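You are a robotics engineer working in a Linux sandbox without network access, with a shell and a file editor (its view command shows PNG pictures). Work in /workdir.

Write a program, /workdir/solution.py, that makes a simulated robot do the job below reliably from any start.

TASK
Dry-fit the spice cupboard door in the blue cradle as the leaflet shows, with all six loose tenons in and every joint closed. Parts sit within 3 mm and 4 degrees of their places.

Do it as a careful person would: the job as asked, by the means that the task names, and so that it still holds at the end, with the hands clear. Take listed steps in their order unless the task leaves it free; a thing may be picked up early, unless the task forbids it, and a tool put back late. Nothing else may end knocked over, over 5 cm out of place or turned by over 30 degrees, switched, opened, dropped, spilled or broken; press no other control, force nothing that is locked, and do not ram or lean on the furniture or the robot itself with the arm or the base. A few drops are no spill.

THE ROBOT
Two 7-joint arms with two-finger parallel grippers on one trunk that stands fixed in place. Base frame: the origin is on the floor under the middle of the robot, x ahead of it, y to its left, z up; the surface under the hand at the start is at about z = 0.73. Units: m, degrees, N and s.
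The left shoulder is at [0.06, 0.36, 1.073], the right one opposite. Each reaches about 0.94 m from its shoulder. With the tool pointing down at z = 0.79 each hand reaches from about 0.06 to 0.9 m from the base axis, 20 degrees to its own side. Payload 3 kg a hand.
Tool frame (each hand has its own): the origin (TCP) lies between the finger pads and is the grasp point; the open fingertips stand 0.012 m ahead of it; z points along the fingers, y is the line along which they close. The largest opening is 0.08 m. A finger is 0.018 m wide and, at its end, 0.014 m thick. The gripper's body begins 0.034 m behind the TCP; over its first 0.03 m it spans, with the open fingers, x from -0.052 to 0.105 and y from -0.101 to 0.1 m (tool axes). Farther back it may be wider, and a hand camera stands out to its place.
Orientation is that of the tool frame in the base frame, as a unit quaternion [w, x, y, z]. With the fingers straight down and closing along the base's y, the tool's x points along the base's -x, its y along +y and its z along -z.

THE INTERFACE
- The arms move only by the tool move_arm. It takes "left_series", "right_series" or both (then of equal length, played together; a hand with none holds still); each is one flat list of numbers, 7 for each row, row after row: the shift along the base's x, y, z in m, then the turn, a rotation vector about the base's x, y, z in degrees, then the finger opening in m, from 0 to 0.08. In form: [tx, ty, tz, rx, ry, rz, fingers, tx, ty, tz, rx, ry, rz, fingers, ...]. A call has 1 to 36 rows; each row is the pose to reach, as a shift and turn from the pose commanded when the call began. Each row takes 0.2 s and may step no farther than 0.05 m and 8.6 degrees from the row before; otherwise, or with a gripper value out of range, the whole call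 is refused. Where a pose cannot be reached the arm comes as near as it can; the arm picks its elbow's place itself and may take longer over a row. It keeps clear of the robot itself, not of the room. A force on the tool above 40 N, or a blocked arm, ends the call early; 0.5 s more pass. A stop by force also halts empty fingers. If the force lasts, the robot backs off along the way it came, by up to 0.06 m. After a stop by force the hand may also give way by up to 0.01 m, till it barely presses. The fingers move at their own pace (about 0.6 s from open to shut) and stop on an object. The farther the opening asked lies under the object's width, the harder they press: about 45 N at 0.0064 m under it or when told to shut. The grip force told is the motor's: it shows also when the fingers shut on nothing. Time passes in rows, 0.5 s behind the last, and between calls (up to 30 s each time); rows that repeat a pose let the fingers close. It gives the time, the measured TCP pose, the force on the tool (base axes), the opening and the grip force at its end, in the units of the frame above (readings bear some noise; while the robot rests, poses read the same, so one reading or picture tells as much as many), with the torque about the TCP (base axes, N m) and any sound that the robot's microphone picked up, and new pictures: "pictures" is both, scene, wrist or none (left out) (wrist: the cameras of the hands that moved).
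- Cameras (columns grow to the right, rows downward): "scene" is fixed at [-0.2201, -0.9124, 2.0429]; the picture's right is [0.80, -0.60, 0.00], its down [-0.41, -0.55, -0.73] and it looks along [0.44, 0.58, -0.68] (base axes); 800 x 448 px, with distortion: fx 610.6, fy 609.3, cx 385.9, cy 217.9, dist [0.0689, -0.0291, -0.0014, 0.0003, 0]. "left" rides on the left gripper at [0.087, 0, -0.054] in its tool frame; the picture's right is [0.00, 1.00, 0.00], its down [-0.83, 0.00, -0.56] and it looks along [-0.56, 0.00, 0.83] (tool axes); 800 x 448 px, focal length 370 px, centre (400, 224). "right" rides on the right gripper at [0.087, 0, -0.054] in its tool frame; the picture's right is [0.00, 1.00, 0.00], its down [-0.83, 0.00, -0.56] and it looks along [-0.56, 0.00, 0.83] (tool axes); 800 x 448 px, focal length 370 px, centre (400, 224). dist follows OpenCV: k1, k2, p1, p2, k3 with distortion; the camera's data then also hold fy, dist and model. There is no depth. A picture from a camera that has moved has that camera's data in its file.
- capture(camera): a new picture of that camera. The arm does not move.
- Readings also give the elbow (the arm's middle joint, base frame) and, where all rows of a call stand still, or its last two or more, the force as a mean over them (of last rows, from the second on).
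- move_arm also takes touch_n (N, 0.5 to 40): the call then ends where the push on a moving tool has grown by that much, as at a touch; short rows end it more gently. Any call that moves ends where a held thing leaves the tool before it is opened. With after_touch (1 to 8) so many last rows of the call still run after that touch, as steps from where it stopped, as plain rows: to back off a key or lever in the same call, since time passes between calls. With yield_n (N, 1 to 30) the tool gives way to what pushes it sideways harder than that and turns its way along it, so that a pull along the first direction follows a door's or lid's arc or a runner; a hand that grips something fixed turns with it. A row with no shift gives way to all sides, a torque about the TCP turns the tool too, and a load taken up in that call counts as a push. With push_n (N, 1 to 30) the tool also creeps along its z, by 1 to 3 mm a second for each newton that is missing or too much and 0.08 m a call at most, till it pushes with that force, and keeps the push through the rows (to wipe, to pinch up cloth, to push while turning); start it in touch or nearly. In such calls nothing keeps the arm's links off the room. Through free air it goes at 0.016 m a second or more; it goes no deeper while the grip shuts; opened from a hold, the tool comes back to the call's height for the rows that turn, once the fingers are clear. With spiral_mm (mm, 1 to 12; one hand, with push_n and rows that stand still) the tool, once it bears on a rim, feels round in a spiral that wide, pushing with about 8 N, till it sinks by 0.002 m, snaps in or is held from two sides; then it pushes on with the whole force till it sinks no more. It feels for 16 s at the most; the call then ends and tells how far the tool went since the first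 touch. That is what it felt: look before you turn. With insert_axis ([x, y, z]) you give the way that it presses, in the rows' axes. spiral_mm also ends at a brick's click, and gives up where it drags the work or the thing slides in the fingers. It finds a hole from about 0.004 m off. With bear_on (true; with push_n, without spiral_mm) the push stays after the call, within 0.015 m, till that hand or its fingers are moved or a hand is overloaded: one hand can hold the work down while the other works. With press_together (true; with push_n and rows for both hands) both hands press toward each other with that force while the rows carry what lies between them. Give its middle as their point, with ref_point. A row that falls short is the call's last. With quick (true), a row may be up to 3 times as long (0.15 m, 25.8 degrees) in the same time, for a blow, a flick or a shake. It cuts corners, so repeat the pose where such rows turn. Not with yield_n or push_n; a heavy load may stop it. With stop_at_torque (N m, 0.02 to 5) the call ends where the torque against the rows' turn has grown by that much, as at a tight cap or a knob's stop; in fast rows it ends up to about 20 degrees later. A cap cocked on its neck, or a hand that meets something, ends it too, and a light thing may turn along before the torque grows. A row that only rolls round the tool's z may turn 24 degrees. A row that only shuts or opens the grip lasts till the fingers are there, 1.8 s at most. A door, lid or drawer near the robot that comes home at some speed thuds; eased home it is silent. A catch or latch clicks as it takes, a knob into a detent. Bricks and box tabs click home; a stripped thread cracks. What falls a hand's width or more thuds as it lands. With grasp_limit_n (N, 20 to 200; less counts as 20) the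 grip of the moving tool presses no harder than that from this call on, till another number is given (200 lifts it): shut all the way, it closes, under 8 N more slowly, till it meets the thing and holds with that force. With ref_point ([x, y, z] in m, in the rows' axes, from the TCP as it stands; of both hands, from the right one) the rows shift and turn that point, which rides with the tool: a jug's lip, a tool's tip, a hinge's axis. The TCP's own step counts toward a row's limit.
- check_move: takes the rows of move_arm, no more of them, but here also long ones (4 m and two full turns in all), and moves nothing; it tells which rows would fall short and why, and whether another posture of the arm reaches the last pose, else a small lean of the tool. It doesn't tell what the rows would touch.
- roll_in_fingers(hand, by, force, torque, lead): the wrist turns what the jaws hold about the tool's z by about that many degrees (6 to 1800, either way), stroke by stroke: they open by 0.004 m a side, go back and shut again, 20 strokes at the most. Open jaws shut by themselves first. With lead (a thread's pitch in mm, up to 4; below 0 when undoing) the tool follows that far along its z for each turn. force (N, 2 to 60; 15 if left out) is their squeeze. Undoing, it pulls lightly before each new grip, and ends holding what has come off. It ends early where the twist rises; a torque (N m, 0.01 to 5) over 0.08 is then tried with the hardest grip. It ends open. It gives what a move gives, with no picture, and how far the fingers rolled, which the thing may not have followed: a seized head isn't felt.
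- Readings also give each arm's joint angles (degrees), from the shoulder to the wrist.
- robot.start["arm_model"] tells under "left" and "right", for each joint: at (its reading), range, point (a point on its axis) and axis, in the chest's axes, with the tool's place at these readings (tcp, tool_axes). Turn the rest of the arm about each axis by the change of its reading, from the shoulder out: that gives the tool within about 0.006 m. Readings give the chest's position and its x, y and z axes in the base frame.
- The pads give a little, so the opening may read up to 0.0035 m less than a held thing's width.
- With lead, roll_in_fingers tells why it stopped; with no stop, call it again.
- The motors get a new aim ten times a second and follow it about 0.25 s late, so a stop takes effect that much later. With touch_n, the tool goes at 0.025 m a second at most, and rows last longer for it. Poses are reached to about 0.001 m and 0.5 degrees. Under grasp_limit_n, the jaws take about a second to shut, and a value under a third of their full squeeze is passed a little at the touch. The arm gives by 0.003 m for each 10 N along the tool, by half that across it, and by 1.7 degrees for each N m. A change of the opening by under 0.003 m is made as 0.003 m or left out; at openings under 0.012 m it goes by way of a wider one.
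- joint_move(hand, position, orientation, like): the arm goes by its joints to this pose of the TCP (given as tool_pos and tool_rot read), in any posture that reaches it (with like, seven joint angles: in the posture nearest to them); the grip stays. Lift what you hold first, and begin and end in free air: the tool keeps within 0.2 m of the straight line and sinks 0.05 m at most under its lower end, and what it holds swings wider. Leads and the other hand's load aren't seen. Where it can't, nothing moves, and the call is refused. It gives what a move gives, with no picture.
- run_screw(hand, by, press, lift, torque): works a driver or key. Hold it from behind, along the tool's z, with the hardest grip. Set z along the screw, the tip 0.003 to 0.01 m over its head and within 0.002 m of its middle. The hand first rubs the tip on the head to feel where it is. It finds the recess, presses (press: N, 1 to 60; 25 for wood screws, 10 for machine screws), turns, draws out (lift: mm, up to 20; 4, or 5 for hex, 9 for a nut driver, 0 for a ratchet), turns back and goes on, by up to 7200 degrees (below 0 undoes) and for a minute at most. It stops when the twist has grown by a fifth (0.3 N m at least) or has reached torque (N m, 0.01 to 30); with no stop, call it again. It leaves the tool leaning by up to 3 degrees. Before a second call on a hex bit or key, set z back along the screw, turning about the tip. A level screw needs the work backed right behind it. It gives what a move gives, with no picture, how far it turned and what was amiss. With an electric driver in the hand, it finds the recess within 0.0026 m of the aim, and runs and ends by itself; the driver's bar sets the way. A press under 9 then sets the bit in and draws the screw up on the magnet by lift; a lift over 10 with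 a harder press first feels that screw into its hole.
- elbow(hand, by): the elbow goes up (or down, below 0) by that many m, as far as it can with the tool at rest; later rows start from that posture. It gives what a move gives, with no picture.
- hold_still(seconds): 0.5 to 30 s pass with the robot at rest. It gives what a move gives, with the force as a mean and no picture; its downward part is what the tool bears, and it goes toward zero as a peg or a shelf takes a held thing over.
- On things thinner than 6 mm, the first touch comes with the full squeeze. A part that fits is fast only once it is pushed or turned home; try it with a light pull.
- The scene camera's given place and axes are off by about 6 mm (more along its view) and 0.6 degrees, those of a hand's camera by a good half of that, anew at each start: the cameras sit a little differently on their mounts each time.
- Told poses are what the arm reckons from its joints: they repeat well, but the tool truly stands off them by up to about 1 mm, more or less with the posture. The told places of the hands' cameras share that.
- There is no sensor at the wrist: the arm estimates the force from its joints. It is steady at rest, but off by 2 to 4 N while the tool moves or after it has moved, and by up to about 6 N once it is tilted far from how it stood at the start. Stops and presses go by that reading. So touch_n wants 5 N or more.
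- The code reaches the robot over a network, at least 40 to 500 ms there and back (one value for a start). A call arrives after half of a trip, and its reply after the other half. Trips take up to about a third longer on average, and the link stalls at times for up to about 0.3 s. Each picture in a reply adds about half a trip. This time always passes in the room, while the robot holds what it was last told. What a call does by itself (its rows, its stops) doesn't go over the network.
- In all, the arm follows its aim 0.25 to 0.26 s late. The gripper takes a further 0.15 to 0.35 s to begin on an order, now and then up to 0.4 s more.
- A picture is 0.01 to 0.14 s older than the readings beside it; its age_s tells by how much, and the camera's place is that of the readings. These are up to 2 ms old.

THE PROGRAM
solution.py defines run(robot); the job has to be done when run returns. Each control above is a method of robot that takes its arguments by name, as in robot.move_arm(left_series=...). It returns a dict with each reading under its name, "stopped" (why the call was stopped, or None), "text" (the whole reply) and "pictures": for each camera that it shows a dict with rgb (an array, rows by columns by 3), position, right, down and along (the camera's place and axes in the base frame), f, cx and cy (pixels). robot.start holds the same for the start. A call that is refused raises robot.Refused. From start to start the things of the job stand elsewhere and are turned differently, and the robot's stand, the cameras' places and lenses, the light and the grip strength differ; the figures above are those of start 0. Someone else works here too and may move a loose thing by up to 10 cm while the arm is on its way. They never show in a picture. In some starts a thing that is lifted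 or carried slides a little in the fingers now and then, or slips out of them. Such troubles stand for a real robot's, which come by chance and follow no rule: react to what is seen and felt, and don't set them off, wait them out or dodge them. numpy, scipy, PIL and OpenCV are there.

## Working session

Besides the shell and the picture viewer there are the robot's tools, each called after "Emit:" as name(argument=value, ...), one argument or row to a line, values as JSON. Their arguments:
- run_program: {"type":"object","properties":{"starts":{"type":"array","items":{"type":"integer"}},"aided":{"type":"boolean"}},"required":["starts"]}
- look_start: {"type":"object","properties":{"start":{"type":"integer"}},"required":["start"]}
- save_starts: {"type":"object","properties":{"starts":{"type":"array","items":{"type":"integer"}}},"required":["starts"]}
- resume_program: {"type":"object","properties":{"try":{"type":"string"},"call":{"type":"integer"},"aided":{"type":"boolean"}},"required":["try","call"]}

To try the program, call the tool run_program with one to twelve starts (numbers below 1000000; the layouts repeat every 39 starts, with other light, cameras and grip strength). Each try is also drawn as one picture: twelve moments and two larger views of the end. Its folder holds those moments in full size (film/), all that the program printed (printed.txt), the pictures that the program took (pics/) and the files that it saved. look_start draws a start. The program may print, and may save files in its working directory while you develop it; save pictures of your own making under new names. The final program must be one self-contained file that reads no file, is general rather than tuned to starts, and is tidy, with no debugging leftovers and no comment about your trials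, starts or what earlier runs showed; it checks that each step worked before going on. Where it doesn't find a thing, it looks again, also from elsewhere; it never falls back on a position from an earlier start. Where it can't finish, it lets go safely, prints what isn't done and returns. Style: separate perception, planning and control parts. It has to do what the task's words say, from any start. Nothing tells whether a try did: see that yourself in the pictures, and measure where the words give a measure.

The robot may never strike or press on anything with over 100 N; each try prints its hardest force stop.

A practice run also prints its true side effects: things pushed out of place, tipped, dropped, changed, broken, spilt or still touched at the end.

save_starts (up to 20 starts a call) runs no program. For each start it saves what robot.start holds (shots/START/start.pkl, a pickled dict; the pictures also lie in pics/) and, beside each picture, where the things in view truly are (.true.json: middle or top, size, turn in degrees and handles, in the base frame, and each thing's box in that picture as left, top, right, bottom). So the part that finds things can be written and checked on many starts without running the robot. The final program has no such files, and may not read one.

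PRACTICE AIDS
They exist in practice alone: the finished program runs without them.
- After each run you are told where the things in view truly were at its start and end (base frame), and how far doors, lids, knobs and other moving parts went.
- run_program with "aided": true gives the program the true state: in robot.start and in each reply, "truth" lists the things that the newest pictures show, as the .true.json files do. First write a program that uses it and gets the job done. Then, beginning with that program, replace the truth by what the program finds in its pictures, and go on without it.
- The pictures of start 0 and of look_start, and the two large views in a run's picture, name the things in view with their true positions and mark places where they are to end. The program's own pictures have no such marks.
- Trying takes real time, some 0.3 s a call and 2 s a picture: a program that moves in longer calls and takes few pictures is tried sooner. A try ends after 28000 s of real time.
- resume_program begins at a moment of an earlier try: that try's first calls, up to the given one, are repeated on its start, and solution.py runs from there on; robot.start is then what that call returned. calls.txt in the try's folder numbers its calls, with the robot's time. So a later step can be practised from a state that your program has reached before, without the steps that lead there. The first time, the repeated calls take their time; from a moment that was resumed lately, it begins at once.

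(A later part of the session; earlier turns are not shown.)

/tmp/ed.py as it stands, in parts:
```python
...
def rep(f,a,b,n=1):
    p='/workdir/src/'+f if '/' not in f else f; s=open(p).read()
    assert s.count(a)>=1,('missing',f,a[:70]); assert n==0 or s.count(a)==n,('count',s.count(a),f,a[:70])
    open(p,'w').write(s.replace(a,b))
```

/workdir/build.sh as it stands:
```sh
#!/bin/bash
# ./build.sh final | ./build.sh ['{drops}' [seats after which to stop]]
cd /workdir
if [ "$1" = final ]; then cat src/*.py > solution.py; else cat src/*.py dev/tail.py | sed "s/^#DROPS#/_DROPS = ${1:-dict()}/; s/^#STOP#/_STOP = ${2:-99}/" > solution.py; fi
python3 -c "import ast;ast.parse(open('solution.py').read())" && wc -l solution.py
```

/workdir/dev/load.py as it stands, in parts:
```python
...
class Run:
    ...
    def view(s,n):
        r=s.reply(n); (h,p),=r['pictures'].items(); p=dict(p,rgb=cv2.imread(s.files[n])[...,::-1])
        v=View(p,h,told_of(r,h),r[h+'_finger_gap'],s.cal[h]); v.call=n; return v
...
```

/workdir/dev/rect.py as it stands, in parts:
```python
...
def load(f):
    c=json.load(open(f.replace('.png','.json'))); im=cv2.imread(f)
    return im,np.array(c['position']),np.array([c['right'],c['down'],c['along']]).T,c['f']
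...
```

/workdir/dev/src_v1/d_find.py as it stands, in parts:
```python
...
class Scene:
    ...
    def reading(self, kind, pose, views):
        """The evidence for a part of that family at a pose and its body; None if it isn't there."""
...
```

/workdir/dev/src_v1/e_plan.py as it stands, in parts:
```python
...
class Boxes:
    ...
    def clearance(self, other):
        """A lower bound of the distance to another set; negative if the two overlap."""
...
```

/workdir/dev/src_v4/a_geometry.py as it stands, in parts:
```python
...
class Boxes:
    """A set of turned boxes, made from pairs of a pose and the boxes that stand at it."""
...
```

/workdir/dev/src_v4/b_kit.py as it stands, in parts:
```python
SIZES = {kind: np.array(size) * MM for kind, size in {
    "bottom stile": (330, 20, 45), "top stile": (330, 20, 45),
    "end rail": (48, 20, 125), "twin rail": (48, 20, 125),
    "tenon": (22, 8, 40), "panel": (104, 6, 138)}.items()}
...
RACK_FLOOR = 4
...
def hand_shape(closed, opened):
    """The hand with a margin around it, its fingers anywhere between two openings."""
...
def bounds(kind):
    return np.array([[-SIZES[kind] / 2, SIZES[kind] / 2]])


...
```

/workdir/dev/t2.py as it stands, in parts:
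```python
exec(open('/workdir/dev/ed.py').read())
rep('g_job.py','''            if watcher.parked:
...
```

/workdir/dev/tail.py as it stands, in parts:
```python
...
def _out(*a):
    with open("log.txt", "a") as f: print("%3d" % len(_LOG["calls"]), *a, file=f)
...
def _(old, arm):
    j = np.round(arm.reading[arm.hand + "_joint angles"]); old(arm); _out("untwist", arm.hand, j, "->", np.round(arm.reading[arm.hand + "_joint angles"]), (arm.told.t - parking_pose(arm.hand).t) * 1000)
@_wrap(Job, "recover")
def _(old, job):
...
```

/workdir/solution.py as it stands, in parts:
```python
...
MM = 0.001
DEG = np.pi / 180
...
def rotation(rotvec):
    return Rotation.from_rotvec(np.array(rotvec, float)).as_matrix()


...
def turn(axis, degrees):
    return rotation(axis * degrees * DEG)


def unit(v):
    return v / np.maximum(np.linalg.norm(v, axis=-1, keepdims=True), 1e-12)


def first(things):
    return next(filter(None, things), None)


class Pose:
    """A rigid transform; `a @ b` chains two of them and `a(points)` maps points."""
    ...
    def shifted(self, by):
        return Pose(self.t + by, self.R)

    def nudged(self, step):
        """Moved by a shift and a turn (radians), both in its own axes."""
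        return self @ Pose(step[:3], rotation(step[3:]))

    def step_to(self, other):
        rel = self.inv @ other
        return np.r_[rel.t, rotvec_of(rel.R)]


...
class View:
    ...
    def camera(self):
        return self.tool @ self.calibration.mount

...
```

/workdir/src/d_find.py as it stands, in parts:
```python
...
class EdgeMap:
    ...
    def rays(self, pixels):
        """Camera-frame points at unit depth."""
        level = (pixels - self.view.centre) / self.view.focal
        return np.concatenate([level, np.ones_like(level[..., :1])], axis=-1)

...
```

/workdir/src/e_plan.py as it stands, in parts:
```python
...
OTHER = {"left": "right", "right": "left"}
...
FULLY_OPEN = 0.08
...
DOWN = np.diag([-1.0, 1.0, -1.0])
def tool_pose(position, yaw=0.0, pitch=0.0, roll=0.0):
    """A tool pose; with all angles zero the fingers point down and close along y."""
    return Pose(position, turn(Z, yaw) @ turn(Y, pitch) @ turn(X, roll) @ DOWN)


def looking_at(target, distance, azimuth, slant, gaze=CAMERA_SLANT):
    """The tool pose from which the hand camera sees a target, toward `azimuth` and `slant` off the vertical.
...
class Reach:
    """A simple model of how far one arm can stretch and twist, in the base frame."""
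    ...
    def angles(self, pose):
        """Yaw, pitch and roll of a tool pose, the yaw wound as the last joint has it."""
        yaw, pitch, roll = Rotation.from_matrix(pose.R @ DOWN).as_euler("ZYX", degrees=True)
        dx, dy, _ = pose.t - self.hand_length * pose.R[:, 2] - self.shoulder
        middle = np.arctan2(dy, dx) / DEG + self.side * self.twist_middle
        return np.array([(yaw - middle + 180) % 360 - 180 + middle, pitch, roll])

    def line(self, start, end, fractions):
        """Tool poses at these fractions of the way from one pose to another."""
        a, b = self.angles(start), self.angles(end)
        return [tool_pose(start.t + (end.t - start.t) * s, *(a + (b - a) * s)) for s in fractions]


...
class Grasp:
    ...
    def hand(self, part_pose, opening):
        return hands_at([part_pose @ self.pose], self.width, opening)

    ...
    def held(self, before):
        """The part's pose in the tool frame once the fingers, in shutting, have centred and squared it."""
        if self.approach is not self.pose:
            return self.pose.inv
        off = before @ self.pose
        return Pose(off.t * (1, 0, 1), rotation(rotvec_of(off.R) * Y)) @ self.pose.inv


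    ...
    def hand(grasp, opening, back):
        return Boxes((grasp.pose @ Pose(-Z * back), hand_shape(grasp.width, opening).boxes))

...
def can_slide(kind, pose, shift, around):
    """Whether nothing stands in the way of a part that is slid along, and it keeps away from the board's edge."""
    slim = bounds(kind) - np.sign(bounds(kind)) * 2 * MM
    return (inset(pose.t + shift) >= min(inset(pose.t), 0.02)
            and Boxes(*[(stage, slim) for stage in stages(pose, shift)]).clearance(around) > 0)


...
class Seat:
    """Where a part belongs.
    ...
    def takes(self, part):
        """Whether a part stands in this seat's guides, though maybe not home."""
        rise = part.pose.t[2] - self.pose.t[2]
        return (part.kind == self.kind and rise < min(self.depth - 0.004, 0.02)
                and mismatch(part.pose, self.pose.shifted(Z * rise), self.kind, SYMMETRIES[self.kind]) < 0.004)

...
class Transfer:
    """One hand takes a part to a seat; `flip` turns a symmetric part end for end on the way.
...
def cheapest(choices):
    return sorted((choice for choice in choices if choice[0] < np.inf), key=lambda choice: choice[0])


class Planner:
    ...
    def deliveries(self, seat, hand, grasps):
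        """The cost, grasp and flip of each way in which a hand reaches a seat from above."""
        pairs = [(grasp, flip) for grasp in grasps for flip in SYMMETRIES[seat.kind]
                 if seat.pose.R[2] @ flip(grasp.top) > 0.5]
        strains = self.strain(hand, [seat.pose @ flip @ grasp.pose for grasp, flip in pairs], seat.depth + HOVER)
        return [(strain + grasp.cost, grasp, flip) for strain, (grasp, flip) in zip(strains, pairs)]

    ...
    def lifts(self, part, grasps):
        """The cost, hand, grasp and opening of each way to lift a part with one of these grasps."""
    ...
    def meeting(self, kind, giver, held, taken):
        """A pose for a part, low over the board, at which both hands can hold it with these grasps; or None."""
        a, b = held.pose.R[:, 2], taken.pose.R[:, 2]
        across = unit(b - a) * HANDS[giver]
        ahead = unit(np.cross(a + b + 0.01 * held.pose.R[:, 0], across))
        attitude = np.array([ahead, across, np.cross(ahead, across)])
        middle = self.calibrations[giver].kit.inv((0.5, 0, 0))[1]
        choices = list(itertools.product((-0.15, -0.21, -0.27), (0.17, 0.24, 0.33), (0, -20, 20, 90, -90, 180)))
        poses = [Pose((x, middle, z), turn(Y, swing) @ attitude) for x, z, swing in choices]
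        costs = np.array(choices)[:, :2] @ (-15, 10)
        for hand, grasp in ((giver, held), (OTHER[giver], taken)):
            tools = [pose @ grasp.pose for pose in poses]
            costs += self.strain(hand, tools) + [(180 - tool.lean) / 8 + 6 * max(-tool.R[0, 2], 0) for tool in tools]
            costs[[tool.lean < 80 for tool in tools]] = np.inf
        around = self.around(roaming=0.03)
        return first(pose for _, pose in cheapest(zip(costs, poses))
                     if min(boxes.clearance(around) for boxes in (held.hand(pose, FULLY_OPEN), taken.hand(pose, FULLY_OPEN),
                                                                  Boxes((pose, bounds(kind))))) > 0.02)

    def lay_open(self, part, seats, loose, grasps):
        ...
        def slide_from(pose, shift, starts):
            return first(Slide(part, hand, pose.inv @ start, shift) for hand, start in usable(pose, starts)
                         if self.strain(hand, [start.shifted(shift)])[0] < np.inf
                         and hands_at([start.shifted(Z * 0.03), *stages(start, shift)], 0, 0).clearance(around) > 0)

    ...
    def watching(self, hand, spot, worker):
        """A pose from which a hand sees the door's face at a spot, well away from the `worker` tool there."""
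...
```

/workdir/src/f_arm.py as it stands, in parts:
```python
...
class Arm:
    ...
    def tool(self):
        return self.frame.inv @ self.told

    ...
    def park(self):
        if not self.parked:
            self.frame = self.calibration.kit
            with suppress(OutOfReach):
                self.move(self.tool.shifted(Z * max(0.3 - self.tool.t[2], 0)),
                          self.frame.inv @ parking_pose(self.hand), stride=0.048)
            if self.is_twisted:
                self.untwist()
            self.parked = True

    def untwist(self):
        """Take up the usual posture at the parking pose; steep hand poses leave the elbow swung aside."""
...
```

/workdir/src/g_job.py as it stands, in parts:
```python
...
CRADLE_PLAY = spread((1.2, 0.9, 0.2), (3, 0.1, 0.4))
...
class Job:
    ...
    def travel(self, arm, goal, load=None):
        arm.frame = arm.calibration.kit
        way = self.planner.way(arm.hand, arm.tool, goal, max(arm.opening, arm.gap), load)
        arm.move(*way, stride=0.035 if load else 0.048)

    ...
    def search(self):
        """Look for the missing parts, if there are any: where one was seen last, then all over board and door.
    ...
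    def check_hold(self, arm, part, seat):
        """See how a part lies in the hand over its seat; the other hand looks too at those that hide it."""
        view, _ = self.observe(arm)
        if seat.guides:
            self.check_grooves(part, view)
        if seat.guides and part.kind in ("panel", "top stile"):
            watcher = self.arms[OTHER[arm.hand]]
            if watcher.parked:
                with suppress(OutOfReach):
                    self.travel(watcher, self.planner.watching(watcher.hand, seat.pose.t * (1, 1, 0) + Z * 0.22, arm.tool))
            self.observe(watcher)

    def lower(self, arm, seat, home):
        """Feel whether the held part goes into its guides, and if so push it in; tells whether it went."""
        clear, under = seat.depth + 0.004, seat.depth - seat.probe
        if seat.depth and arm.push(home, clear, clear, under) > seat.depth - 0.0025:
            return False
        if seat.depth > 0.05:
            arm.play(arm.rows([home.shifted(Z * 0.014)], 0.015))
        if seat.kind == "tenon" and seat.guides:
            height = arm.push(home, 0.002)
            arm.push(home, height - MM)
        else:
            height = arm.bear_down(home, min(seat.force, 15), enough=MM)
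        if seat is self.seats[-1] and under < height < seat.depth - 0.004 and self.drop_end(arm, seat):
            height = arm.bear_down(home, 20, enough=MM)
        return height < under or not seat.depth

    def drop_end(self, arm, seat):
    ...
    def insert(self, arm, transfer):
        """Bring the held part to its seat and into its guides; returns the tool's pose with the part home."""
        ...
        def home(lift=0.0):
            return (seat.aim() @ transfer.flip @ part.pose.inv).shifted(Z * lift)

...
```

```bash
cd /workdir && sed -n 1,100p src/a_geometry.py && python3 - <<'E'
import pickle,glob,numpy as np,re,collections
np.set_printoptions(precision=0,suppress=True,linewidth=200)
park=[];oor=collections.Counter();mx=[]
for f in sorted(glob.glob('runs/027_*/log.pkl')+glob.glob('runs/019_*/log.pkl')):
    L=pickle.load(open(f,'rb')); m={'left':0,'right':0}; seq={'left':[],'right':[]}
    for i,(n,kw,r) in enumerate(L['calls']):
        for h,s in (('left',1),('right',-1)):
            if h+'_series' in kw or kw.get('hand')==h:
                j=r[h+'_joint angles']; m[h]=max(m[h],abs(j[2]))
                if np.linalg.norm(np.array(r[h+'_tool_pos'])-(0.34,0.5*s,1.12))<0.01: park.append(j[2]); seq[h].append(int(j[2]))
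        for x in re.findall(r'row \d+: ([^;]*);',r['text']): oor[x]+=1
    print(f[5:17],{h[0]:int(v) for h,v in m.items()},seq['left'],seq['right'])
print(oor)
E
```

```text
"""Dry-fit the spice cupboard door in the blue cradle, in the order of the leaflet.

The file has four parts: geometry (shapes of the kit), perception (fitting those
shapes to the hand cameras' pictures), planning (grasps, reach, clearance) and
control (arm moves and the job itself).

Poses of things are kept in the kit frame: origin on the board under the middle
of the cradle, x away from the robot, y along the cradle to the left, z up.
Lengths are in m, angles in degrees unless a name says otherwise.
"""
import functools
import itertools
from contextlib import suppress

import cv2
import numpy as np
from scipy.spatial import cKDTree
from scipy.spatial.transform import Rotation

# =============================================================================
# Geometry
# =============================================================================

MM = 0.001
DEG = np.pi / 180
X, Y, Z = np.eye(3)


def rotation(rotvec):
    return Rotation.from_rotvec(np.array(rotvec, float)).as_matrix()


def rotvec_of(matrix):
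    return Rotation.from_matrix(matrix).as_rotvec()


def turn(axis, degrees):
    return rotation(axis * degrees * DEG)


def unit(v):
    return v / np.maximum(np.linalg.norm(v, axis=-1, keepdims=True), 1e-12)


def first(things):
    return next(filter(None, things), None)


class Pose:
    """A rigid transform; `a @ b` chains two of them and `a(points)` maps points."""

    def __init__(self, t=(0, 0, 0), R=None):
        self.t = np.array(t, float)
        self.R = np.eye(3) if R is None else np.array(R, float)

    def __matmul__(self, other):
        return Pose(self.R @ other.t + self.t, self.R @ other.R)

    def __call__(self, points):
        return np.asarray(points) @ self.R.T + self.t

    @property
    def inv(self):
        return Pose(-self.R.T @ self.t, self.R.T)

    @property
    def yaw(self):
        return np.arctan2(self.R[1, 0], self.R[0, 0]) / DEG

    @property
    def lean(self):
        """Angle between this pose's z axis and the vertical."""
        return np.arccos(np.clip(self.R[2, 2], -1, 1)) / DEG

    def shifted(self, by):
        return Pose(self.t + by, self.R)

    def nudged(self, step):
        """Moved by a shift and a turn (radians), both in its own axes."""
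        return self @ Pose(step[:3], rotation(step[3:]))

    def step_to(self, other):
        rel = self.inv @ other
        return np.r_[rel.t, rotvec_of(rel.R)]


def upright(x, y, z, yaw=0.0):
    return Pose((x, y, z), turn(Z, yaw))


class Shape:
    """Straight edges (to match pictures) and solid boxes (for hiding and clearance).

    An edge holds its two ends, the normals of the two faces that meet there and
    its rounding radius. The builders take millimetres.
    """

    def __init__(self):
        self.edges = np.zeros((0, 4, 3))
        self.radii = np.zeros(0)
019_start173 {'l': 127, 'r': 89} [1, 11, 11, 26, 35, 40, 0, -16] [-19, 13, 12, 7, 7, 8]
019_start190 {'l': 136, 'r': 148} [0, 10, 136, 0, 24, 24, 24, 32, 36, 35] [-17, 0, -37, -35, -148, 0, 0, 9]
019_start195 {'l': 44, 'r': 29} [-9, -7, -7, 11, 0, -6] [-21, 3, -17, -23, -23, -22]
019_start197 {'l': 136, 'r': 32} [-4, 6, 136, 0, -35] [-21, 6, 5, -22]
019_start198 {'l': 129, 'r': 61} [-7, 3, 21, 32, 38, 29, 21] [-27, -2, -2, -6, -5, -4]
019_start201 {'l': 34, 'r': 43} [-11, -15, -15, 4, -7, -13] [-14, 13, -1, -6, -5, -3]
019_start203 {'l': 136, 'r': 52} [-10, 136, 0, 15, 23, 23, 24, 27, 23] [-23, -3, -2, 6, 6, 9]
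019_start204 {'l': 32, 'r': 36} [-5, -17, -17, 1, -9, -15] [-18, 8, -5, -10, -10, -8]
019_start205 {'l': 34, 'r': 32} [-5, -6, -6, 4, -16] [-24, 1, -8, -11, -10]
019_start206 {'l': 104, 'r': 39} [-7, 4, 26, 26, 27, 33, 32] [-12, 6, -24, -29, -30]
019_start207 {'l': 136, 'r': 31} [-5, -2, 15, 136, 0, 0, 0, 17, 4, -9] [-19, 7, -12, 5, -3, -3, -3, 0]
019_start208 {'l': 78, 'r': 48} [-23, -15, 2, -6] [-19, -3, 2, 7]
027_start233 {'l': 45, 'r': 63} [0, -4, 0, 8, -2, -8] [-20, 9, 3, 4, 0, -5, -4, -3]
027_start235 {'l': 136, 'r': 130} [-2, 11, 136, 0, -7, -7, 8, -2, -9] [-17, 10, 11, 24, 7, 1, 1, 3]
027_start238 {'l': 46, 'r': 62} [0, 1, 7, 18, 6, 0] [-22, 7, 2, 2, -3, -6, -6, -4]
027_start239 {'l': 124, 'r': 39} [-4, 11, 10, 10, 10, 16, 21, 16] [-21, -4, -39, -18, -25, -20]
027_start240 {'l': 39, 'r': 40} [-6, -30, -30, -17, -37, -34, -39] [-16, 10, -2, 1, 3, 4]
027_start241 {'l': 47, 'r': 38} [-6, 4, 3, 2, 19, 7, 0] [-18, 10, 10, -4, -12, -11, -11]
027_start251 {'l': 140, 'r': 88} [2, 11, 11, 20, 26, 30, 23] [-18, 14, 13, 8, 8]
027_start252 {'l': 136, 'r': 27} [0, -4, 20, 136, 0, -3, -3, 16, -1, -8] [-21, 4, -12, 1, -5, -5, -4]
027_start257 {'l': 129, 'r': 64} [0, 0, 7, 29, 33, 33, 29] [-20, 9, 3, 4, -1, -6, -5, -4]
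027_start263 {'l': 37, 'r': 136} [0, -23, -9, -4, 5, -5, -12] [-22, 6, 136, 0, -6, -5, -11, -15, -15, -14]
027_start265 {'l': 136, 'r': 136} [-1, -31, 9, 10, 13, 13, 22, 28, 29, 24] [-20, 10, 136, 0, -6, -5, -11, -15, -14, -14]
027_start268 {'l': 50, 'r': 131} [0, 5, 27, -10, -11, -10, -5, -3, -4] [-18, -1, -38, -37, -43, 0, -7, 0]
Counter({'the arm is stretched': 7, 'the arm would meet the other arm': 2, 'joint 1 at its end (1 is at the shoulder)': 2})
```

```bash
cd /workdir && python3 - <<'E'
exec(open('/workdir/dev/ed.py').read())
rep('src/e_plan.py','''        """Yaw, pitch and roll of a tool pose, the yaw wound as the last joint has it."""
        yaw, pitch, roll = Rotation.from_matrix(pose.R @ DOWN).as_euler("ZYX", degrees=True)
        dx, dy, _ = pose.t - self.hand_length * pose.R[:, 2] - self.shoulder
        middle = np.arctan2(dy, dx) / DEG + self.side * self.twist_middle
        return np.array([(yaw - middle + 180) % 360 - 180 + middle, pitch, roll])
''','''        """A tool pose's yaw, wound as the last joint has it, and its swing from the vertical about x and y."""
        swing = unit(np.cross(pose.R[:, 2], Z)) * (180 - pose.lean)
        yaw = Pose(R=rotation(-swing * DEG) @ pose.R @ DOWN).yaw
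        dx, dy, _ = pose.t - self.hand_length * pose.R[:, 2] - self.shoulder
        middle = np.arctan2(dy, dx) / DEG + self.side * self.twist_middle
        return np.array([(yaw - middle + 180) % 360 - 180 + middle, *swing[:2]])
''')
rep('src/e_plan.py','''        a, b = self.angles(start), self.angles(end)
        return [tool_pose(start.t + (end.t - start.t) * s, *(a + (b - a) * s)) for s in fractions]
''','''        a, b = np.r_[self.angles(start), start.t], np.r_[self.angles(end), end.t]
        return [Pose(position, rotation((x * DEG, y * DEG, 0)) @ turn(Z, yaw) @ DOWN)
                for yaw, x, y, *position in a + np.outer(fractions, b - a)]
''')
rep('src/f_arm.py','''            if self.is_twisted:
                self.untwist()
''','''            self.untwist()
''')
rep('src/g_job.py','''        return height < under or not seat.depth
''','''        cocked = np.linalg.norm((arm.tool.t - home.t)[:2]) > 0.003
        return not seat.depth or height < under and not cocked
''')
E
./build.sh final && python3 - <<'E'
import pickle,numpy as np,sys
sys.path.insert(0,'/workdir')
import solution as S
from scipy.spatial.transform import Rotation
st=pickle.load(open('/workdir/runs/027_start265/log.pkl','rb'))['start']
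r=S.Reach(st,'left'); rng=np.random.default_rng(0); worst=0;ws=0
for _ in range(500):
    a,b=[S.tool_pose(rng.uniform(.3,.8,3),*rng.uniform(-1,1,3)*(180,100,60)*rng.integers(0,2,3)) for _ in range(2)]
    n=int(np.abs(r.angles(a)-r.angles(b)).sum()/7)+1
    P=r.line(a,b,np.linspace(0,1,n+1))
    worst=max(worst,np.abs(a.step_to(P[0])).max(),np.abs(b.step_to(P[-1])).max())
    ws=max(ws,*[np.linalg.norm(p.step_to(q)[3:])/S.DEG for p,q in zip(P,P[1:])])
print(worst,ws)
E
grep -h -A1 "MISHAP.*\(left the tool\|lost what\)" runs/0[012]*/log.txt | grep "NOTE recover" | awk '{print $4,$5}' | sort | uniq -c; ls runs/0[12]*/log.txt | wc -l; grep -n "table\|BOARD" src/b_kit.py | cut -c1-200
```

```text
2555 solution.py
2.948421578715448e-14 6.980988469833677
      2 bottom stile
      7 end rail
      2 panel held
     16 tenon held
      5 top stile
      6 twin rail
80
10:BOARD_X, BOARD_Y, BOARD_THICKNESS = (-250, 130), (-460, 460), 9
21:    low, high = np.array([BOARD_X, BOARD_Y]).T * MM
48:    kit.mouth(np.mean(BOARD_X), 0, np.ptp(BOARD_X), np.ptp(BOARD_Y), 0.01)
49:    return kit.solid(BOARD_X, BOARD_Y, (-BOARD_THICKNESS, 0))
115:    "table": Shape().solid((-600, 600), (-800, 800), (-50, -BOARD_THICKNESS)),
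```

```bash
cd /workdir && awk 'length>120{n++} END{print n" long lines"}' solution.py; awk 'length>120{print FILENAME":"FNR": "length}' src/*.py | tr '\n' ' '; python3 -m pyflakes solution.py 2>&1 | head; python3 - <<'E'
import ast,re,collections
s=open('/workdir/solution.py').read(); t=ast.parse(s)
names=[n.name for n in ast.walk(t) if isinstance(n,(ast.FunctionDef,ast.ClassDef))]+[x.id for n in t.body if isinstance(n,ast.Assign) for g in n.targets for x in ast.walk(g) if isinstance(x,ast.Name)]
print([n for n in set(names) if len(re.findall(r'\b'+n+r'\b',s))<2])
E
grep -h -A6 "MISHAP.*\(left the tool\|lost what\)" runs/0[012]*/log.txt | grep -A5 "NOTE recover panel" | cut -c1-220; grep -l "NOTE recover panel" runs/*/log.txt
```

```text
18 long lines
src/b_kit.py:35: 127 src/d_find.py:135: 121 src/d_find.py:188: 121 src/e_plan.py:136: 123 src/e_plan.py:167: 124 src/e_plan.py:243: 121 src/e_plan.py:413: 126 src/e_plan.py:557: 125 src/e_plan.py:566: 129 src/e_plan.py:585: 124 src/e_plan.py:632: 121 src/e_plan.py:662: 123 src/e_plan.py:665: 122 src/e_plan.py:668: 125 src/e_plan.py:676: 125 src/g_job.py:120: 128 src/g_job.py:140: 124 src/g_job.py:227: 123 
python3.13: No module named pyflakes
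['__matmul__', '__add__', '__call__']
418 NOTE recover panel held [('r', array([ -17., -289.,  166.]), 0.0)] clock 833.7
419    grip 0 gap 0.0 force 31.4
420    grip 12 gap 12.0 force 0.0
436 search 7 views 8s [('panel', [-15.0, -289.0, 74.0], 90, 4, ' err[-1.5  1.3  0.7] yaw+0 tilt2')] missing []
436 === panel at [ -14.5 -288.7   73.7] -> right panel [  0.  -70.5 118. ] by right tool [90.   0.1 -4.3] grasp [ 0.  0. 55.] open 28/6/6 cost 1.1  clock 868.1 real 1032
438 look r tcp[ -21.2 -288.4  172.7] arm[-0.3 -0.9  0.7] kit 1004/0.91
--
507 NOTE recover panel held [('r', array([  43., -290.,  164.]), 0.0)] clock 1182.3
508    grip 0 gap 0.0 force 33.2
509    grip 12 gap 11.9 force 0.0
525 search 7 views 8s [('panel', [47.0, -290.0, 74.0], 90, 3, ' err[ 0.1 -0.4  0.6] yaw-0 tilt2')] missing []
525 === panel at [  47.1 -290.4   73.6] -> right panel [  0.  -70.5 118. ] by right tool [ 90.8 -20.   -3.1] grasp [ 0.   0.  57.4] open 28/6/6 cost 3.5  clock 1217.5 real 1421
527 look r tcp[  42.4 -290.8  175.4] arm[ 0.1 -0.5  0.6] kit 918/0.82
runs/013_start102/log.txt
runs/013_start107/log.txt
runs/014_start110/log.txt
runs/014_start118/log.txt
runs/017_start123/log.txt
runs/018_start187/log.txt
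runs/022_start212/log.txt
runs/022_start214/log.txt
runs/022_start217/log.txt
runs/022_start218/log.txt
runs/022_start220/log.txt
```

```bash
cd /workdir && cat src/b_kit.py
```

```text
SIZES = {kind: np.array(size) * MM for kind, size in {
    "bottom stile": (330, 20, 45), "top stile": (330, 20, 45),
    "end rail": (48, 20, 125), "twin rail": (48, 20, 125),
    "tenon": (22, 8, 40), "panel": (104, 6, 138)}.items()}
RAILS = ("end rail", "twin rail")
GRIP_DEPTHS = {kind: 16.3 * MM if kind == "tenon" else 26 * MM for kind in SIZES}
JOINTS = (141, 0, -141)
MORTISE_LENGTH, MORTISE_WIDTH, GROOVE_WIDTH, GROOVE_DEPTH = 23, 8.5, 7, 8
BOARD_X, BOARD_Y, BOARD_THICKNESS = (-250, 130), (-460, 460), 9
TENON_POCKETS = list(itertools.product((-180, -125), (-245, -292, -339)))
PANEL_SLOTS = [(-10, -290), (50, -290)]
STILE_NOTCHES = {"bottom stile": -190, "top stile": -120}
RACK_FLOOR = 4
TABLE_HEIGHT = 0.73
LEAFLET_LEAN = Pose(R=turn(Y, 28))


def inset(points):
    """How far points lie inside the board's outline."""
    low, high = np.array([BOARD_X, BOARD_Y]).T * MM
    return np.minimum(points[..., :2] - low, high - points[..., :2]).min(-1)


def kit_shape():
    """The board with the cradle and the racks that are fixed on it."""
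    kit = Shape().block((-50, 50), (-185, 185), (0, 12), 1)
    for end in (-1, 1):
        for side in (-1, 1):
            cheek = [(12, side * 10.7), (31, side * 10.7), (36, side * 13.4), (36, side * 24), (12, side * 32)]
            kit.prism(cheek, 1, (end * 80, end * 130)).solid((side * 10.7, side * 25), (end * 80, end * 130), (12, 33))
        stop = [(end * y, z) for y, z in ((166, 12), (166, 31), (170, 36), (182, 36), (182, 12))]
        kit.prism(stop, 0, (-20, 20)).solid((-20, 20), (end * 166, end * 182), (12, 33))
        teeth = ((-215, -201), (-179, -131), (-109, -95))
        comb = [(z, x) for left, right in teeth for z, x in ((RACK_FLOOR, left), (18, left), (18, right), (RACK_FLOOR, right))]
        kit.prism([(0, -215), *comb[1:-1], (0, -95)], 1, (end * 98, end * 122))
        for xs, top in [((-215, -95), RACK_FLOOR)] + [(xs, 18) for xs in teeth]:
            kit.solid(xs, (end * 98, end * 122), (0, top))
    kit.block((-170, 10), (230, 310), (0, 32))
    for x in (-15, -80, -145):
        kit.mouth(x, 270, 22.4, 50.4, 32)
    kit.block((-28, 68), (-358, -222), (0, 28))
    for x, y in PANEL_SLOTS:
        kit.mouth(x, y, 8.4, 107, 28)
    kit.block((-200, -105), (-364, -220), (0, 19))
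    for x, y in TENON_POCKETS:
        kit.mouth(x, y, 10.4, 24.4, 19)
    kit.mouth(np.mean(BOARD_X), 0, np.ptp(BOARD_X), np.ptp(BOARD_Y), 0.01)
    return kit.solid(BOARD_X, BOARD_Y, (-BOARD_THICKNESS, 0))


def stile_shape(groove_face):
    """A stile with its groove and mortises on top (1) or underneath (-1)."""
    top, floor = 22.5 * groove_face, (22.5 - GROOVE_DEPTH) * groove_face
    long, wide, groove = MORTISE_LENGTH / 2, MORTISE_WIDTH / 2, GROOVE_WIDTH / 2
    stile = Shape().prism([(-165, -10), (165, -10), (165, 10), (-165, 10)], 2, (-22.5, 22.5))
    stile.solid((-165, 165), (-10, 10), (-top, floor))
    for side in (-1, 1):
        stile.solid((-165, 165), (side * groove, side * 10), (floor, top))
        stile.solid((side * (JOINTS[0] + long), side * 165), (-10, 10), (floor, top))
        stile.line((side * (JOINTS[0] + long), -wide), (side * (JOINTS[0] + long), wide), top)
        for joint in JOINTS:
            stile.line((joint - long, side * wide), (joint + long, side * wide), top)
        for x in (long, JOINTS[0] - long):
            stile.line((side * x, -groove), (side * x, groove), floor)
        for end in (-1, 1):
            stile.line((end * long, side * groove), (end * (JOINTS[0] - long), side * groove), top)
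    return stile


def rail_shape(grooved):
    """A rail with a mortise in each end and a groove in the edges listed (1 for +x, -1 for -x)."""
    rail, outline, groove, floor = Shape(), [], GROOVE_WIDTH / 2, 24 - GROOVE_DEPTH
    for side in (1, -1):
        notch = [(24, -groove), (floor, -groove), (floor, groove), (24, groove)] if side in grooved else []
        outline += [(side * x, side * y) for x, y in [(24, -10), *notch, (24, 10)]]
        rail.solid((-24, 24), (side * groove, side * 10), (-62.5, 62.5))
        rail.mouth(0, 0, MORTISE_LENGTH, MORTISE_WIDTH, side * 62.5)
    rail.solid((-floor if -1 in grooved else -24, floor), (-10, 10), (-62.5, 62.5))
    return rail.prism(outline, 2, (-62.5, 62.5))


def hand_shape(closed, opened):
    """The hand with a margin around it, its fingers anywhere between two openings."""
    hand = Shape().solid((-24, 24), (-106, 106), (-54, -29)).solid((-35, 35), (-106, 106), (-110, -48))
    hand.solid((64, 114), (-18, 18), (-110, -49)).solid((-60, 64), (-22, 22), (-110, -47))
    hand.solid((-55, 55), (-55, 55), (-170, -100))
    inner, outer = closed / MM / 2 + 1, opened / MM / 2
    for side in (-1, 1):
        hand.solid((-10, 10), (side * inner, side * (outer + 17)), (-10, 13))
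        hand.solid((-13, 13), (side * inner, side * (outer + 31)), (-34, -8))
    return hand


def finger_shape(gap):
    """Generous solids around both fingers, in the tool frame."""
    shape, half = Shape(), gap / MM / 2
    for side in (-1, 1):
        shape.solid((-10.5, 10.5), (side * (half + 0.8), side * (half + 17)), (-10, 14))
        shape.solid((-13, 13), (side * (half + 5), side * (half + 32)), (-40, -4))
    return shape


def fingertip_shape():
    """The lines that a hand camera sees on its own fully open fingers, in the tool frame."""
    lines = [((41.5, 8.1), (52, 8.1)), ((41, -6.9), (49, -6.9)), ((49.1, 8.1), (49.1, -6.9)), ((53.9, 4), (54, -8))]
    fingertips = Shape()
    for side, line in itertools.product((-1, 1), lines):
        fingertips.edge(*[(9.45, side * y, z) for y, z in line], X, X)
    return fingertips


SHAPES = {
    "kit": kit_shape(), "fingertips": fingertip_shape(),
    "table": Shape().solid((-600, 600), (-800, 800), (-50, -BOARD_THICKNESS)),
    "leaflet": Shape().solid((0, 100), (-290, 290), (0, 305)), "label": Shape().solid((-246, -223), (317, 445), (0, 2)),
    "bottom stile": stile_shape(1), "top stile": stile_shape(-1),
    "end rail": rail_shape((1,)), "twin rail": rail_shape((1, -1)),
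    "tenon": Shape().block((-11, 11), (-4, 4), (-20, 20), 2.2),
    "panel": Shape().block((-52, 52), (-3, 3), (-69, 69), 2)}
HALF_TURNS = [Pose(R=np.diag(signs)) for signs in ((1, 1, 1), (-1, -1, 1), (1, -1, -1), (-1, 1, -1))]
SYMMETRIES = {kind: HALF_TURNS[:2] if "stile" in kind else HALF_TURNS[::2] if kind == "end rail" else HALF_TURNS
              for kind in SIZES}
"""The half turns that leave a part looking as it did."""


def bounds(kind):
    return np.array([[-SIZES[kind] / 2, SIZES[kind] / 2]])


def corners(kind):
    return np.array(list(itertools.product(*bounds(kind)[0].T)))


def mismatch(pose, other, kind, symmetries):
    """How far the corners of a part lie apart between two poses, but for these symmetries."""
    points = corners(kind)
    return min(np.linalg.norm((pose @ half_turn)(points) - other(points), axis=1).max() for half_turn in symmetries)


def standing(kind, x, y, floor, yaw=90.0):
    """The pose of a part that stands on a floor; millimetres."""
    return upright(x * MM, y * MM, floor * MM + SIZES[kind][2] / 2, yaw)


RACK_PLACES = ([("tenon", standing("tenon", x, y, RACK_FLOOR)) for x, y in TENON_POCKETS]
               + [("panel", standing("panel", x, y, RACK_FLOOR)) for x, y in PANEL_SLOTS]
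               + [(kind, standing(kind, x, 0, RACK_FLOOR)) for kind, x in STILE_NOTCHES.items()])
RACK_DEPTHS = {"tenon": 15 * MM, "panel": 24 * MM, "bottom stile": 14 * MM, "top stile": 14 * MM}
```

```bash
cd /workdir && python3 - <<'E'
import glob,re
for f in sorted(glob.glob('runs/0[012]*/log.txt')):
    L=open(f).read().split('\n'); last=None
    for i,l in enumerate(L):
        if '===' in l and '->' in l: last=l
        if 'MISHAP' in l and ('left the tool' in l or 'lost what' in l) and last:
            m=re.search(r'=== (.*?) at \[([^\]]*)\] -> (.*?) \[([^\]]*)\]',last); r=re.search(r'array\(\[([^\]]*)\]',L[i+1])
            f2=lambda s:[round(float(x)) for x in s.replace(',',' ').split()]
            if m and r: print(f[5:17],m.group(1),f2(m.group(2)),'->',f2(m.group(4)),'at',f2(r.group(1)))
E
```

```text
016_start120 tenon [-180, -292, 24] -> [0, -141, 56] at [-3, -144, 132]
017_start121 tenon [-180, -245, 24] -> [0, 141, 56] at [-180, -244, 75]
017_start121 tenon [-125, -339, 24] -> [0, 0, 181] at [-125, -340, 76]
017_start123 end rail [-223, 42, 63] -> [0, 141, 120] at [-223, 43, 272]
017_start123 panel [-12, -290, 73] -> [0, 70, 118] at [-17, -289, 166]
018_start173 tenon [-180, -339, 24] -> [0, -141, 56] at [-37, -180, 131]
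018_start179 tenon [-180, -340, 24] -> [0, -141, 56] at [-180, -337, 126]
018_start179 end rail [-226, 271, 63] -> [0, -141, 120] at [-226, 271, 148]
018_start187 tenon [-180, -292, 24] -> [0, 0, 56] at [-84, -137, 132]
018_start187 tenon [-176, -181, 6] -> [-180, -420, 4] at [-180, -426, 49]
018_start187 end rail [-165, 356, 63] -> [0, -141, 120] at [-166, 356, 236]
018_start187 panel [47, -290, 73] -> [0, -70, 118] at [43, -290, 164]
018_start190 top stile [-120, 0, 27] -> [0, 0, 204] at [-119, -2, 268]
019_start190 end rail [-104, 200, 63] -> [-220, 270, 62] at [-135, 217, 268]
019_start197 tenon [-180, -245, 24] -> [0, 141, 56] at [-167, -218, 163]
019_start197 twin rail [60, 325, 63] -> [0, 0, 120] at [33, 176, 271]
019_start197 twin rail [-51, 206, 24] -> [-150, -59, 170] at [-6, -4, 228]
019_start197 top stile [-120, 0, 27] -> [-190, 0, 26] at [-164, -1, 104]
019_start203 end rail [100, 106, 63] -> [0, 141, 120] at [29, 131, 227]
021_start197 twin rail [-71, 153, 19] -> [80, 300, 10] at [-69, 183, 112]
021_start197 twin rail [82, 300, 11] -> [-150, -59, 170] at [81, 316, 124]
022_start215 tenon [-180, -245, 24] -> [0, 141, 56] at [-180, -245, 75]
024_start226 bottom stile [-190, 0, 27] -> [0, 0, 34] at [-100, 2, 197]
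024_start226 bottom stile [-80, 419, 23] -> [0, 0, 34] at [-80, 420, 67]
027_start233 tenon [-125, -245, 24] -> [0, 141, 181] at [-126, -244, 162]
027_start240 top stile [-120, 0, 27] -> [0, 0, 204] at [-120, 0, 71]
027_start252 end rail [-44, 350, 63] -> [0, 141, 120] at [-44, 349, 146]
027_start257 tenon [-125, -245, 24] -> [0, 141, 181] at [-124, -239, 258]
027_start265 tenon [-180, -340, 24] -> [0, -141, 56] at [-98, -250, 149]
```

```bash
cd /workdir && for f in src/*.py; do awk -v f=$f 'length>120{print f":"FNR": "$0}' $f; done
```

```text
src/b_kit.py:35:         comb = [(z, x) for left, right in teeth for z, x in ((RACK_FLOOR, left), (18, left), (18, right), (RACK_FLOOR, right))]
src/d_find.py:135:         pixels = np.clip(self.view.pixels(points) + 0.5, 0, (self.view.width - 1, self.view.height - 1)).astype(np.int32)
src/d_find.py:188:         points = own.camera.t + rays[:, None] * ((heights - own.camera.t[2]) / np.minimum(rays[:, 2:], -0.05))[..., None]
src/e_plan.py:136:         hands = [(pose, hand_shape(gap, gap).boxes) for pose, gap in ((self.pose, self.width), (self.approach, self.span))]
src/e_plan.py:167:     return Pose(shift + top * (SIZES[kind] / 2 + fingertip - depth), np.array([np.cross(closing, along), closing, along]).T)
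src/e_plan.py:243:         if pose and hands_at([pose, pose.shifted(Z * 0.015)], 0, 0).clearance(Boxes((part.pose, bounds(part.kind)))) > 0:
src/e_plan.py:413:             choices += [(cost + costs[grasp], hand, grasp, flip) for cost, grasp, flip in self.deliveries(seat, hand, grasps)]
src/e_plan.py:557:         choices = cheapest((lift[0] + take[0], lift[1:], take[1:]) for lift in lifts[:150] for take in takes[OTHER[lift[1]]])
src/e_plan.py:566:                     return Transfer(part, Seat("the other hand", part.kind, meeting), giver, held, Pose(), opening, cost, onward)
src/e_plan.py:585:                      if min(boxes.clearance(around) for boxes in (held.hand(pose, FULLY_OPEN), taken.hand(pose, FULLY_OPEN),
src/e_plan.py:632:             slide = cell not in reached and can_slide(part.kind, pose, shift, around) and slide_from(pose, shift, starts)
src/e_plan.py:662:         """Poses from which a hand sees a spot from all around, each as near as is safe, in the order of its last joint."""
src/e_plan.py:665:             trials = [looking_at(spot, distance, azimuth, slant) for distance in (0.29, 0.35, 0.41) for slant in (25, 12)]
src/e_plan.py:668:         return sorted(filter(None, poses), key=lambda pose: self.reaches[hand].angles(self.calibrations[hand].kit @ pose)[0])
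src/e_plan.py:676:             poses = [kit.inv @ pose for pose in self.reaches[hand].line(kit @ ends[0], kit @ ends[1], np.linspace(0, 1, 25))]
src/g_job.py:120:         seats = [(seat.kind, seat.pose.shifted(Z * rise)) for seat in self.seats if not seat.part for rise in (0, 0.008, 0.016)]
src/g_job.py:140:             bottom.part.pose = bottom.pose.nudged(np.clip(bottom.pose.step_to(bottom.part.pose), -CRADLE_PLAY, CRADLE_PLAY))
src/g_job.py:227:                     self.travel(watcher, self.planner.watching(watcher.hand, seat.pose.t * (1, 1, 0) + Z * 0.22, arm.tool))
```

```bash
cd /workdir && cp -r src dev/src_v5 && sed -n 133,137p src/d_find.py && sed -n 186,189p src/d_find.py && grep -c "Boxes((.*bounds(" src/*.py && grep -n "Boxes((.*bounds(" src/*.py | cut -c1-170
```

```text
    def cells(self, points):
        """Rows and columns of camera-frame points, and which of the points are in sight."""
        pixels = np.clip(self.view.pixels(points) + 0.5, 0, (self.view.width - 1, self.view.height - 1)).astype(np.int32)
        cells = pixels[..., 1], pixels[..., 0]
        return cells, (points[..., 2] > 0.03) & (points[..., 2] < self.depth[cells] + 3 * MM)
    for own in maps:
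        rays = own.rays(own.pixels[::3]) @ own.camera.R.T
        points = own.camera.t + rays[:, None] * ((heights - own.camera.t[2]) / np.minimum(rays[:, 2:], -0.05))[..., None]
        points = points[((region[0] <= points) & (points <= region[1])).all(-1)]
src/a_geometry.py:0
src/b_kit.py:0
src/c_fit.py:0
src/d_find.py:0
src/d_scene.py:2
src/e_plan.py:6
src/f_arm.py:0
src/g_job.py:0
src/d_scene.py:82:    return Boxes((pose, bounds(kind) * 0.3 + Z * SIZES[kind] * 0.3 * pose.R[2, 2]))
src/d_scene.py:245:                and Boxes((part.pose, bounds(part.kind))).clearance(supports) < 4 * MM
src/e_plan.py:137:        return self.span < FULLY_OPEN - 0.006 and Boxes(*hands).clearance(Boxes((Pose(), bounds(self.kind)))) > 0
src/e_plan.py:225:    tips, body = Shape().solid((-9, 9), (-14, 14), (-8, 12)).boxes, Boxes((part.pose, bounds(part.kind)))
src/e_plan.py:243:        if pose and hands_at([pose, pose.shifted(Z * 0.015)], 0, 0).clearance(Boxes((part.pose, bounds(part.kind)))) > 0:
src/e_plan.py:291:    return flat if flat.t[2] < pose.t[2] and Boxes((flat.shifted(Z * MM), bounds(kind))).clearance(around) > 0 else pose
src/e_plan.py:532:        if stile and Boxes((pose.shifted(Z * MM), bounds(stile.kind))).clearance(self.around()) > 0:
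src/e_plan.py:586:                                                                  Boxes((pose, bounds(kind))))) > 0.02)
```

```bash
cd /workdir && grep -n "^class Boxes" -A3 src/*.py | head -5 && python3 - <<'E'
exec(open('/workdir/dev/ed.py').read())
rep('src/b_kit.py','''def corners(kind):''','''def bulk(kind, pose):
    """The room that a part takes at a pose."""
    return Boxes((pose, bounds(kind)))


def corners(kind):''')
rep('src/b_kit.py','''        comb = [(z, x) for left, right in teeth for z, x in ((RACK_FLOOR, left), (18, left), (18, right), (RACK_FLOOR, right))]
''','''        comb = [corner for near, far in teeth
                for corner in ((RACK_FLOOR, near), (18, near), (18, far), (RACK_FLOOR, far))]
''')
rep('src/d_find.py','''        pixels = np.clip(self.view.pixels(points) + 0.5, 0, (self.view.width - 1, self.view.height - 1)).astype(np.int32)
''','''        last = self.view.width - 1, self.view.height - 1
        pixels = np.clip(self.view.pixels(points) + 0.5, 0, last).astype(np.int32)
''')
rep('src/d_find.py','''        points = own.camera.t + rays[:, None] * ((heights - own.camera.t[2]) / np.minimum(rays[:, 2:], -0.05))[..., None]
''','''        lengths = (heights - own.camera.t[2]) / np.minimum(rays[:, 2:], -0.05)
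        points = own.camera.t + rays[:, None] * lengths[..., None]
''')
rep('src/d_scene.py','Boxes((part.pose, bounds(part.kind))).clearance(supports)','bulk(part.kind, part.pose).clearance(supports)')
P='src/e_plan.py'
rep(P,'''        hands = [(pose, hand_shape(gap, gap).boxes) for pose, gap in ((self.pose, self.width), (self.approach, self.span))]
        return self.span < FULLY_OPEN - 0.006 and Boxes(*hands).clearance(Boxes((Pose(), bounds(self.kind)))) > 0
''','''        hands = Boxes((self.pose, hand_shape(self.width, self.width).boxes),
                      (self.approach, hand_shape(self.span, self.span).boxes))
        return self.span < FULLY_OPEN - 0.006 and hands.clearance(bulk(self.kind, Pose())) > 0
''')
rep(P,'''    return Pose(shift + top * (SIZES[kind] / 2 + fingertip - depth), np.array([np.cross(closing, along), closing, along]).T)
''','''    axes = np.array([np.cross(closing, along), closing, along]).T
    return Pose(shift + top * (SIZES[kind] / 2 + fingertip - depth), axes)
''')
rep(P,'.boxes, Boxes((part.pose, bounds(part.kind)))','.boxes, bulk(part.kind, part.pose)')
rep(P,'.clearance(Boxes((part.pose, bounds(part.kind)))) > 0','.clearance(bulk(part.kind, part.pose)) > 0')
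rep(P,'Boxes((flat.shifted(Z * MM), bounds(kind))).clearance','bulk(kind, flat.shifted(Z * MM)).clearance')
rep(P,'Boxes((pose.shifted(Z * MM), bounds(stile.kind))).clearance','bulk(stile.kind, pose.shifted(Z * MM)).clearance')
rep(P,'''            choices += [(cost + costs[grasp], hand, grasp, flip) for cost, grasp, flip in self.deliveries(seat, hand, grasps)]
''','''            choices += [(cost + costs[grasp], hand, grasp, flip)
                        for cost, grasp, flip in self.deliveries(seat, hand, grasps)]
''')
rep(P,'''        choices = cheapest((lift[0] + take[0], lift[1:], take[1:]) for lift in lifts[:150] for take in takes[OTHER[lift[1]]])
''','''        choices = cheapest((lift[0] + take[0], lift[1:], take[1:])
                           for lift in lifts[:150] for take in takes[OTHER[lift[1]]])
''')
rep(P,'''                    return Transfer(part, Seat("the other hand", part.kind, meeting), giver, held, Pose(), opening, cost, onward)
''','''                    midair = Seat("the other hand", part.kind, meeting)
                    return Transfer(part, midair, giver, held, Pose(), opening, cost, onward)
''')
rep(P,'''        return first(pose for _, pose in cheapest(zip(costs, poses))
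                     if min(boxes.clearance(around) for boxes in (held.hand(pose, FULLY_OPEN), taken.hand(pose, FULLY_OPEN),
                                                                  Boxes((pose, bounds(kind))))) > 0.02)
''','''        return first(pose for _, pose in cheapest(zip(costs, poses))
                     if all(boxes.clearance(around) > 0.02
                            for boxes in (held.hand(pose, FULLY_OPEN), taken.hand(pose, FULLY_OPEN), bulk(kind, pose))))
''')
rep(P,'''            slide = cell not in reached and can_slide(part.kind, pose, shift, around) and slide_from(pose, shift, starts)
''','''            free = cell not in reached and can_slide(part.kind, pose, shift, around)
            slide = free and slide_from(pose, shift, starts)
''')
rep(P,'''        """Poses from which a hand sees a spot from all around, each as near as is safe, in the order of its last joint."""
        around, poses = self.around(roaming=0.03), []
''','''        """Poses from which a hand sees a spot from all around, each as near as is safe, in the order of their yaw."""
        around, kit, poses = self.around(roaming=0.03), self.calibrations[hand].kit, []
''')
rep(P,'''            trials = [looking_at(spot, distance, azimuth, slant) for distance in (0.29, 0.35, 0.41) for slant in (25, 12)]
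''','''            trials = [looking_at(spot, distance, azimuth, slant)
                      for distance in (0.29, 0.35, 0.41) for slant in (25, 12)]
''')
rep(P,'angles(self.calibrations[hand].kit @ pose)[0])','angles(kit @ pose)[0])')
rep(P,'''            poses = [kit.inv @ pose for pose in self.reaches[hand].line(kit @ ends[0], kit @ ends[1], np.linspace(0, 1, 25))]
''','''            line = self.reaches[hand].line(kit @ ends[0], kit @ ends[1], np.linspace(0, 1, 25))
            poses = [kit.inv @ pose for pose in line]
''')
G='src/g_job.py'
rep(G,'''        seats = [(seat.kind, seat.pose.shifted(Z * rise)) for seat in self.seats if not seat.part for rise in (0, 0.008, 0.016)]
''','''        seats = [(seat.kind, seat.pose.shifted(Z * rise))
                 for seat in self.seats if not seat.part for rise in (0, 0.008, 0.016)]
''')
rep(G,'''            bottom.part.pose = bottom.pose.nudged(np.clip(bottom.pose.step_to(bottom.part.pose), -CRADLE_PLAY, CRADLE_PLAY))
''','''            off = bottom.pose.step_to(bottom.part.pose)
            bottom.part.pose = bottom.pose.nudged(np.clip(off, -CRADLE_PLAY, CRADLE_PLAY))
''')
rep(G,'''            watcher = self.arms[OTHER[arm.hand]]
            if watcher.parked:
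                with suppress(OutOfReach):
                    self.travel(watcher, self.planner.watching(watcher.hand, seat.pose.t * (1, 1, 0) + Z * 0.22, arm.tool))
''','''            watcher, spot = self.arms[OTHER[arm.hand]], seat.pose.t * (1, 1, 0) + Z * 0.22
            if watcher.parked:
                with suppress(OutOfReach):
                    self.travel(watcher, self.planner.watching(watcher.hand, spot, arm.tool))
''')
rep('dev/tail.py','''    j = np.round(arm.reading[arm.hand + "_joint angles"]); old(arm); _out("untwist"''','''    j = np.round(arm.reading[arm.hand + "_joint angles"]); old(arm)
    if abs(arm.reading[arm.hand + "_joint angles"][2]) > 5 or abs(j[2]) > 40: _out("untwist"''')
E
./build.sh final && awk 'length>120' solution.py | wc -l && python3 -c "import solution" && ./build.sh
cat > dev/sum.sh <<'E'
#!/bin/bash
# notes of a batch, short
for d in /workdir/runs/$1_*; do echo "$(basename $d): $(grep -E 'MISHAP|NOTE (impasse|drag|hand over|hanging|dropped|planning)|Traceback' $d/log.txt | sed -E 's/the (left|right) arm was stopped: stopped in row [0-9]+ \((left|right) hand\)://; s/; the commanded.*//; s/ at \[.*//; s/(MISHAP|NOTE) +//' | tr -s ' ' | tr '\n' '|' | cut -c1-500) top tries $(awk '/=== top stile/{f=1} f&&/push 8.0/{n++} END{print n}' $d/log.txt)"; done
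E
chmod +x dev/sum.sh; dev/sum.sh 027
```

```text
src/a_geometry.py:152:class Boxes:
src/a_geometry.py-153-    """A set of turned boxes, made from pairs of a pose and the boxes that stand at it."""
src/a_geometry.py-154-
src/a_geometry.py-155-    def __init__(self, *groups):
2573 solution.py
0
2741 solution.py
027_start233: 279 the held thing left the tool| top tries 1
027_start235: 375 hanging end|377 dropped True| top tries 1
027_start238: 380 hanging end|382 dropped True| top tries 1
027_start239:  top tries 1
027_start240: 344 the held thing left the tool| top tries 1
027_start241: 371 hanging end|373 dropped True| top tries 1
027_start251:  top tries 1
027_start252: 179 the held thing left the tool| top tries 1
027_start257: 287 the held thing left the tool| top tries 1
027_start263: 121 the force on the tool passed its limit at 40 N (the readings are from after the stop)|141 hand over tenon to lower right tenon| top tries 1
027_start265: 121 the held thing left the tool|145 hand over tenon to lower right tenon|164 the left hand doesn't get to its place| top tries 1
027_start268: 331 the right hand doesn't get to its place| top tries 1
```

```bash
cd /workdir && ./build.sh '{2: 9, 5: 9, 12: 9}'
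```

```text
2741 solution.py
```

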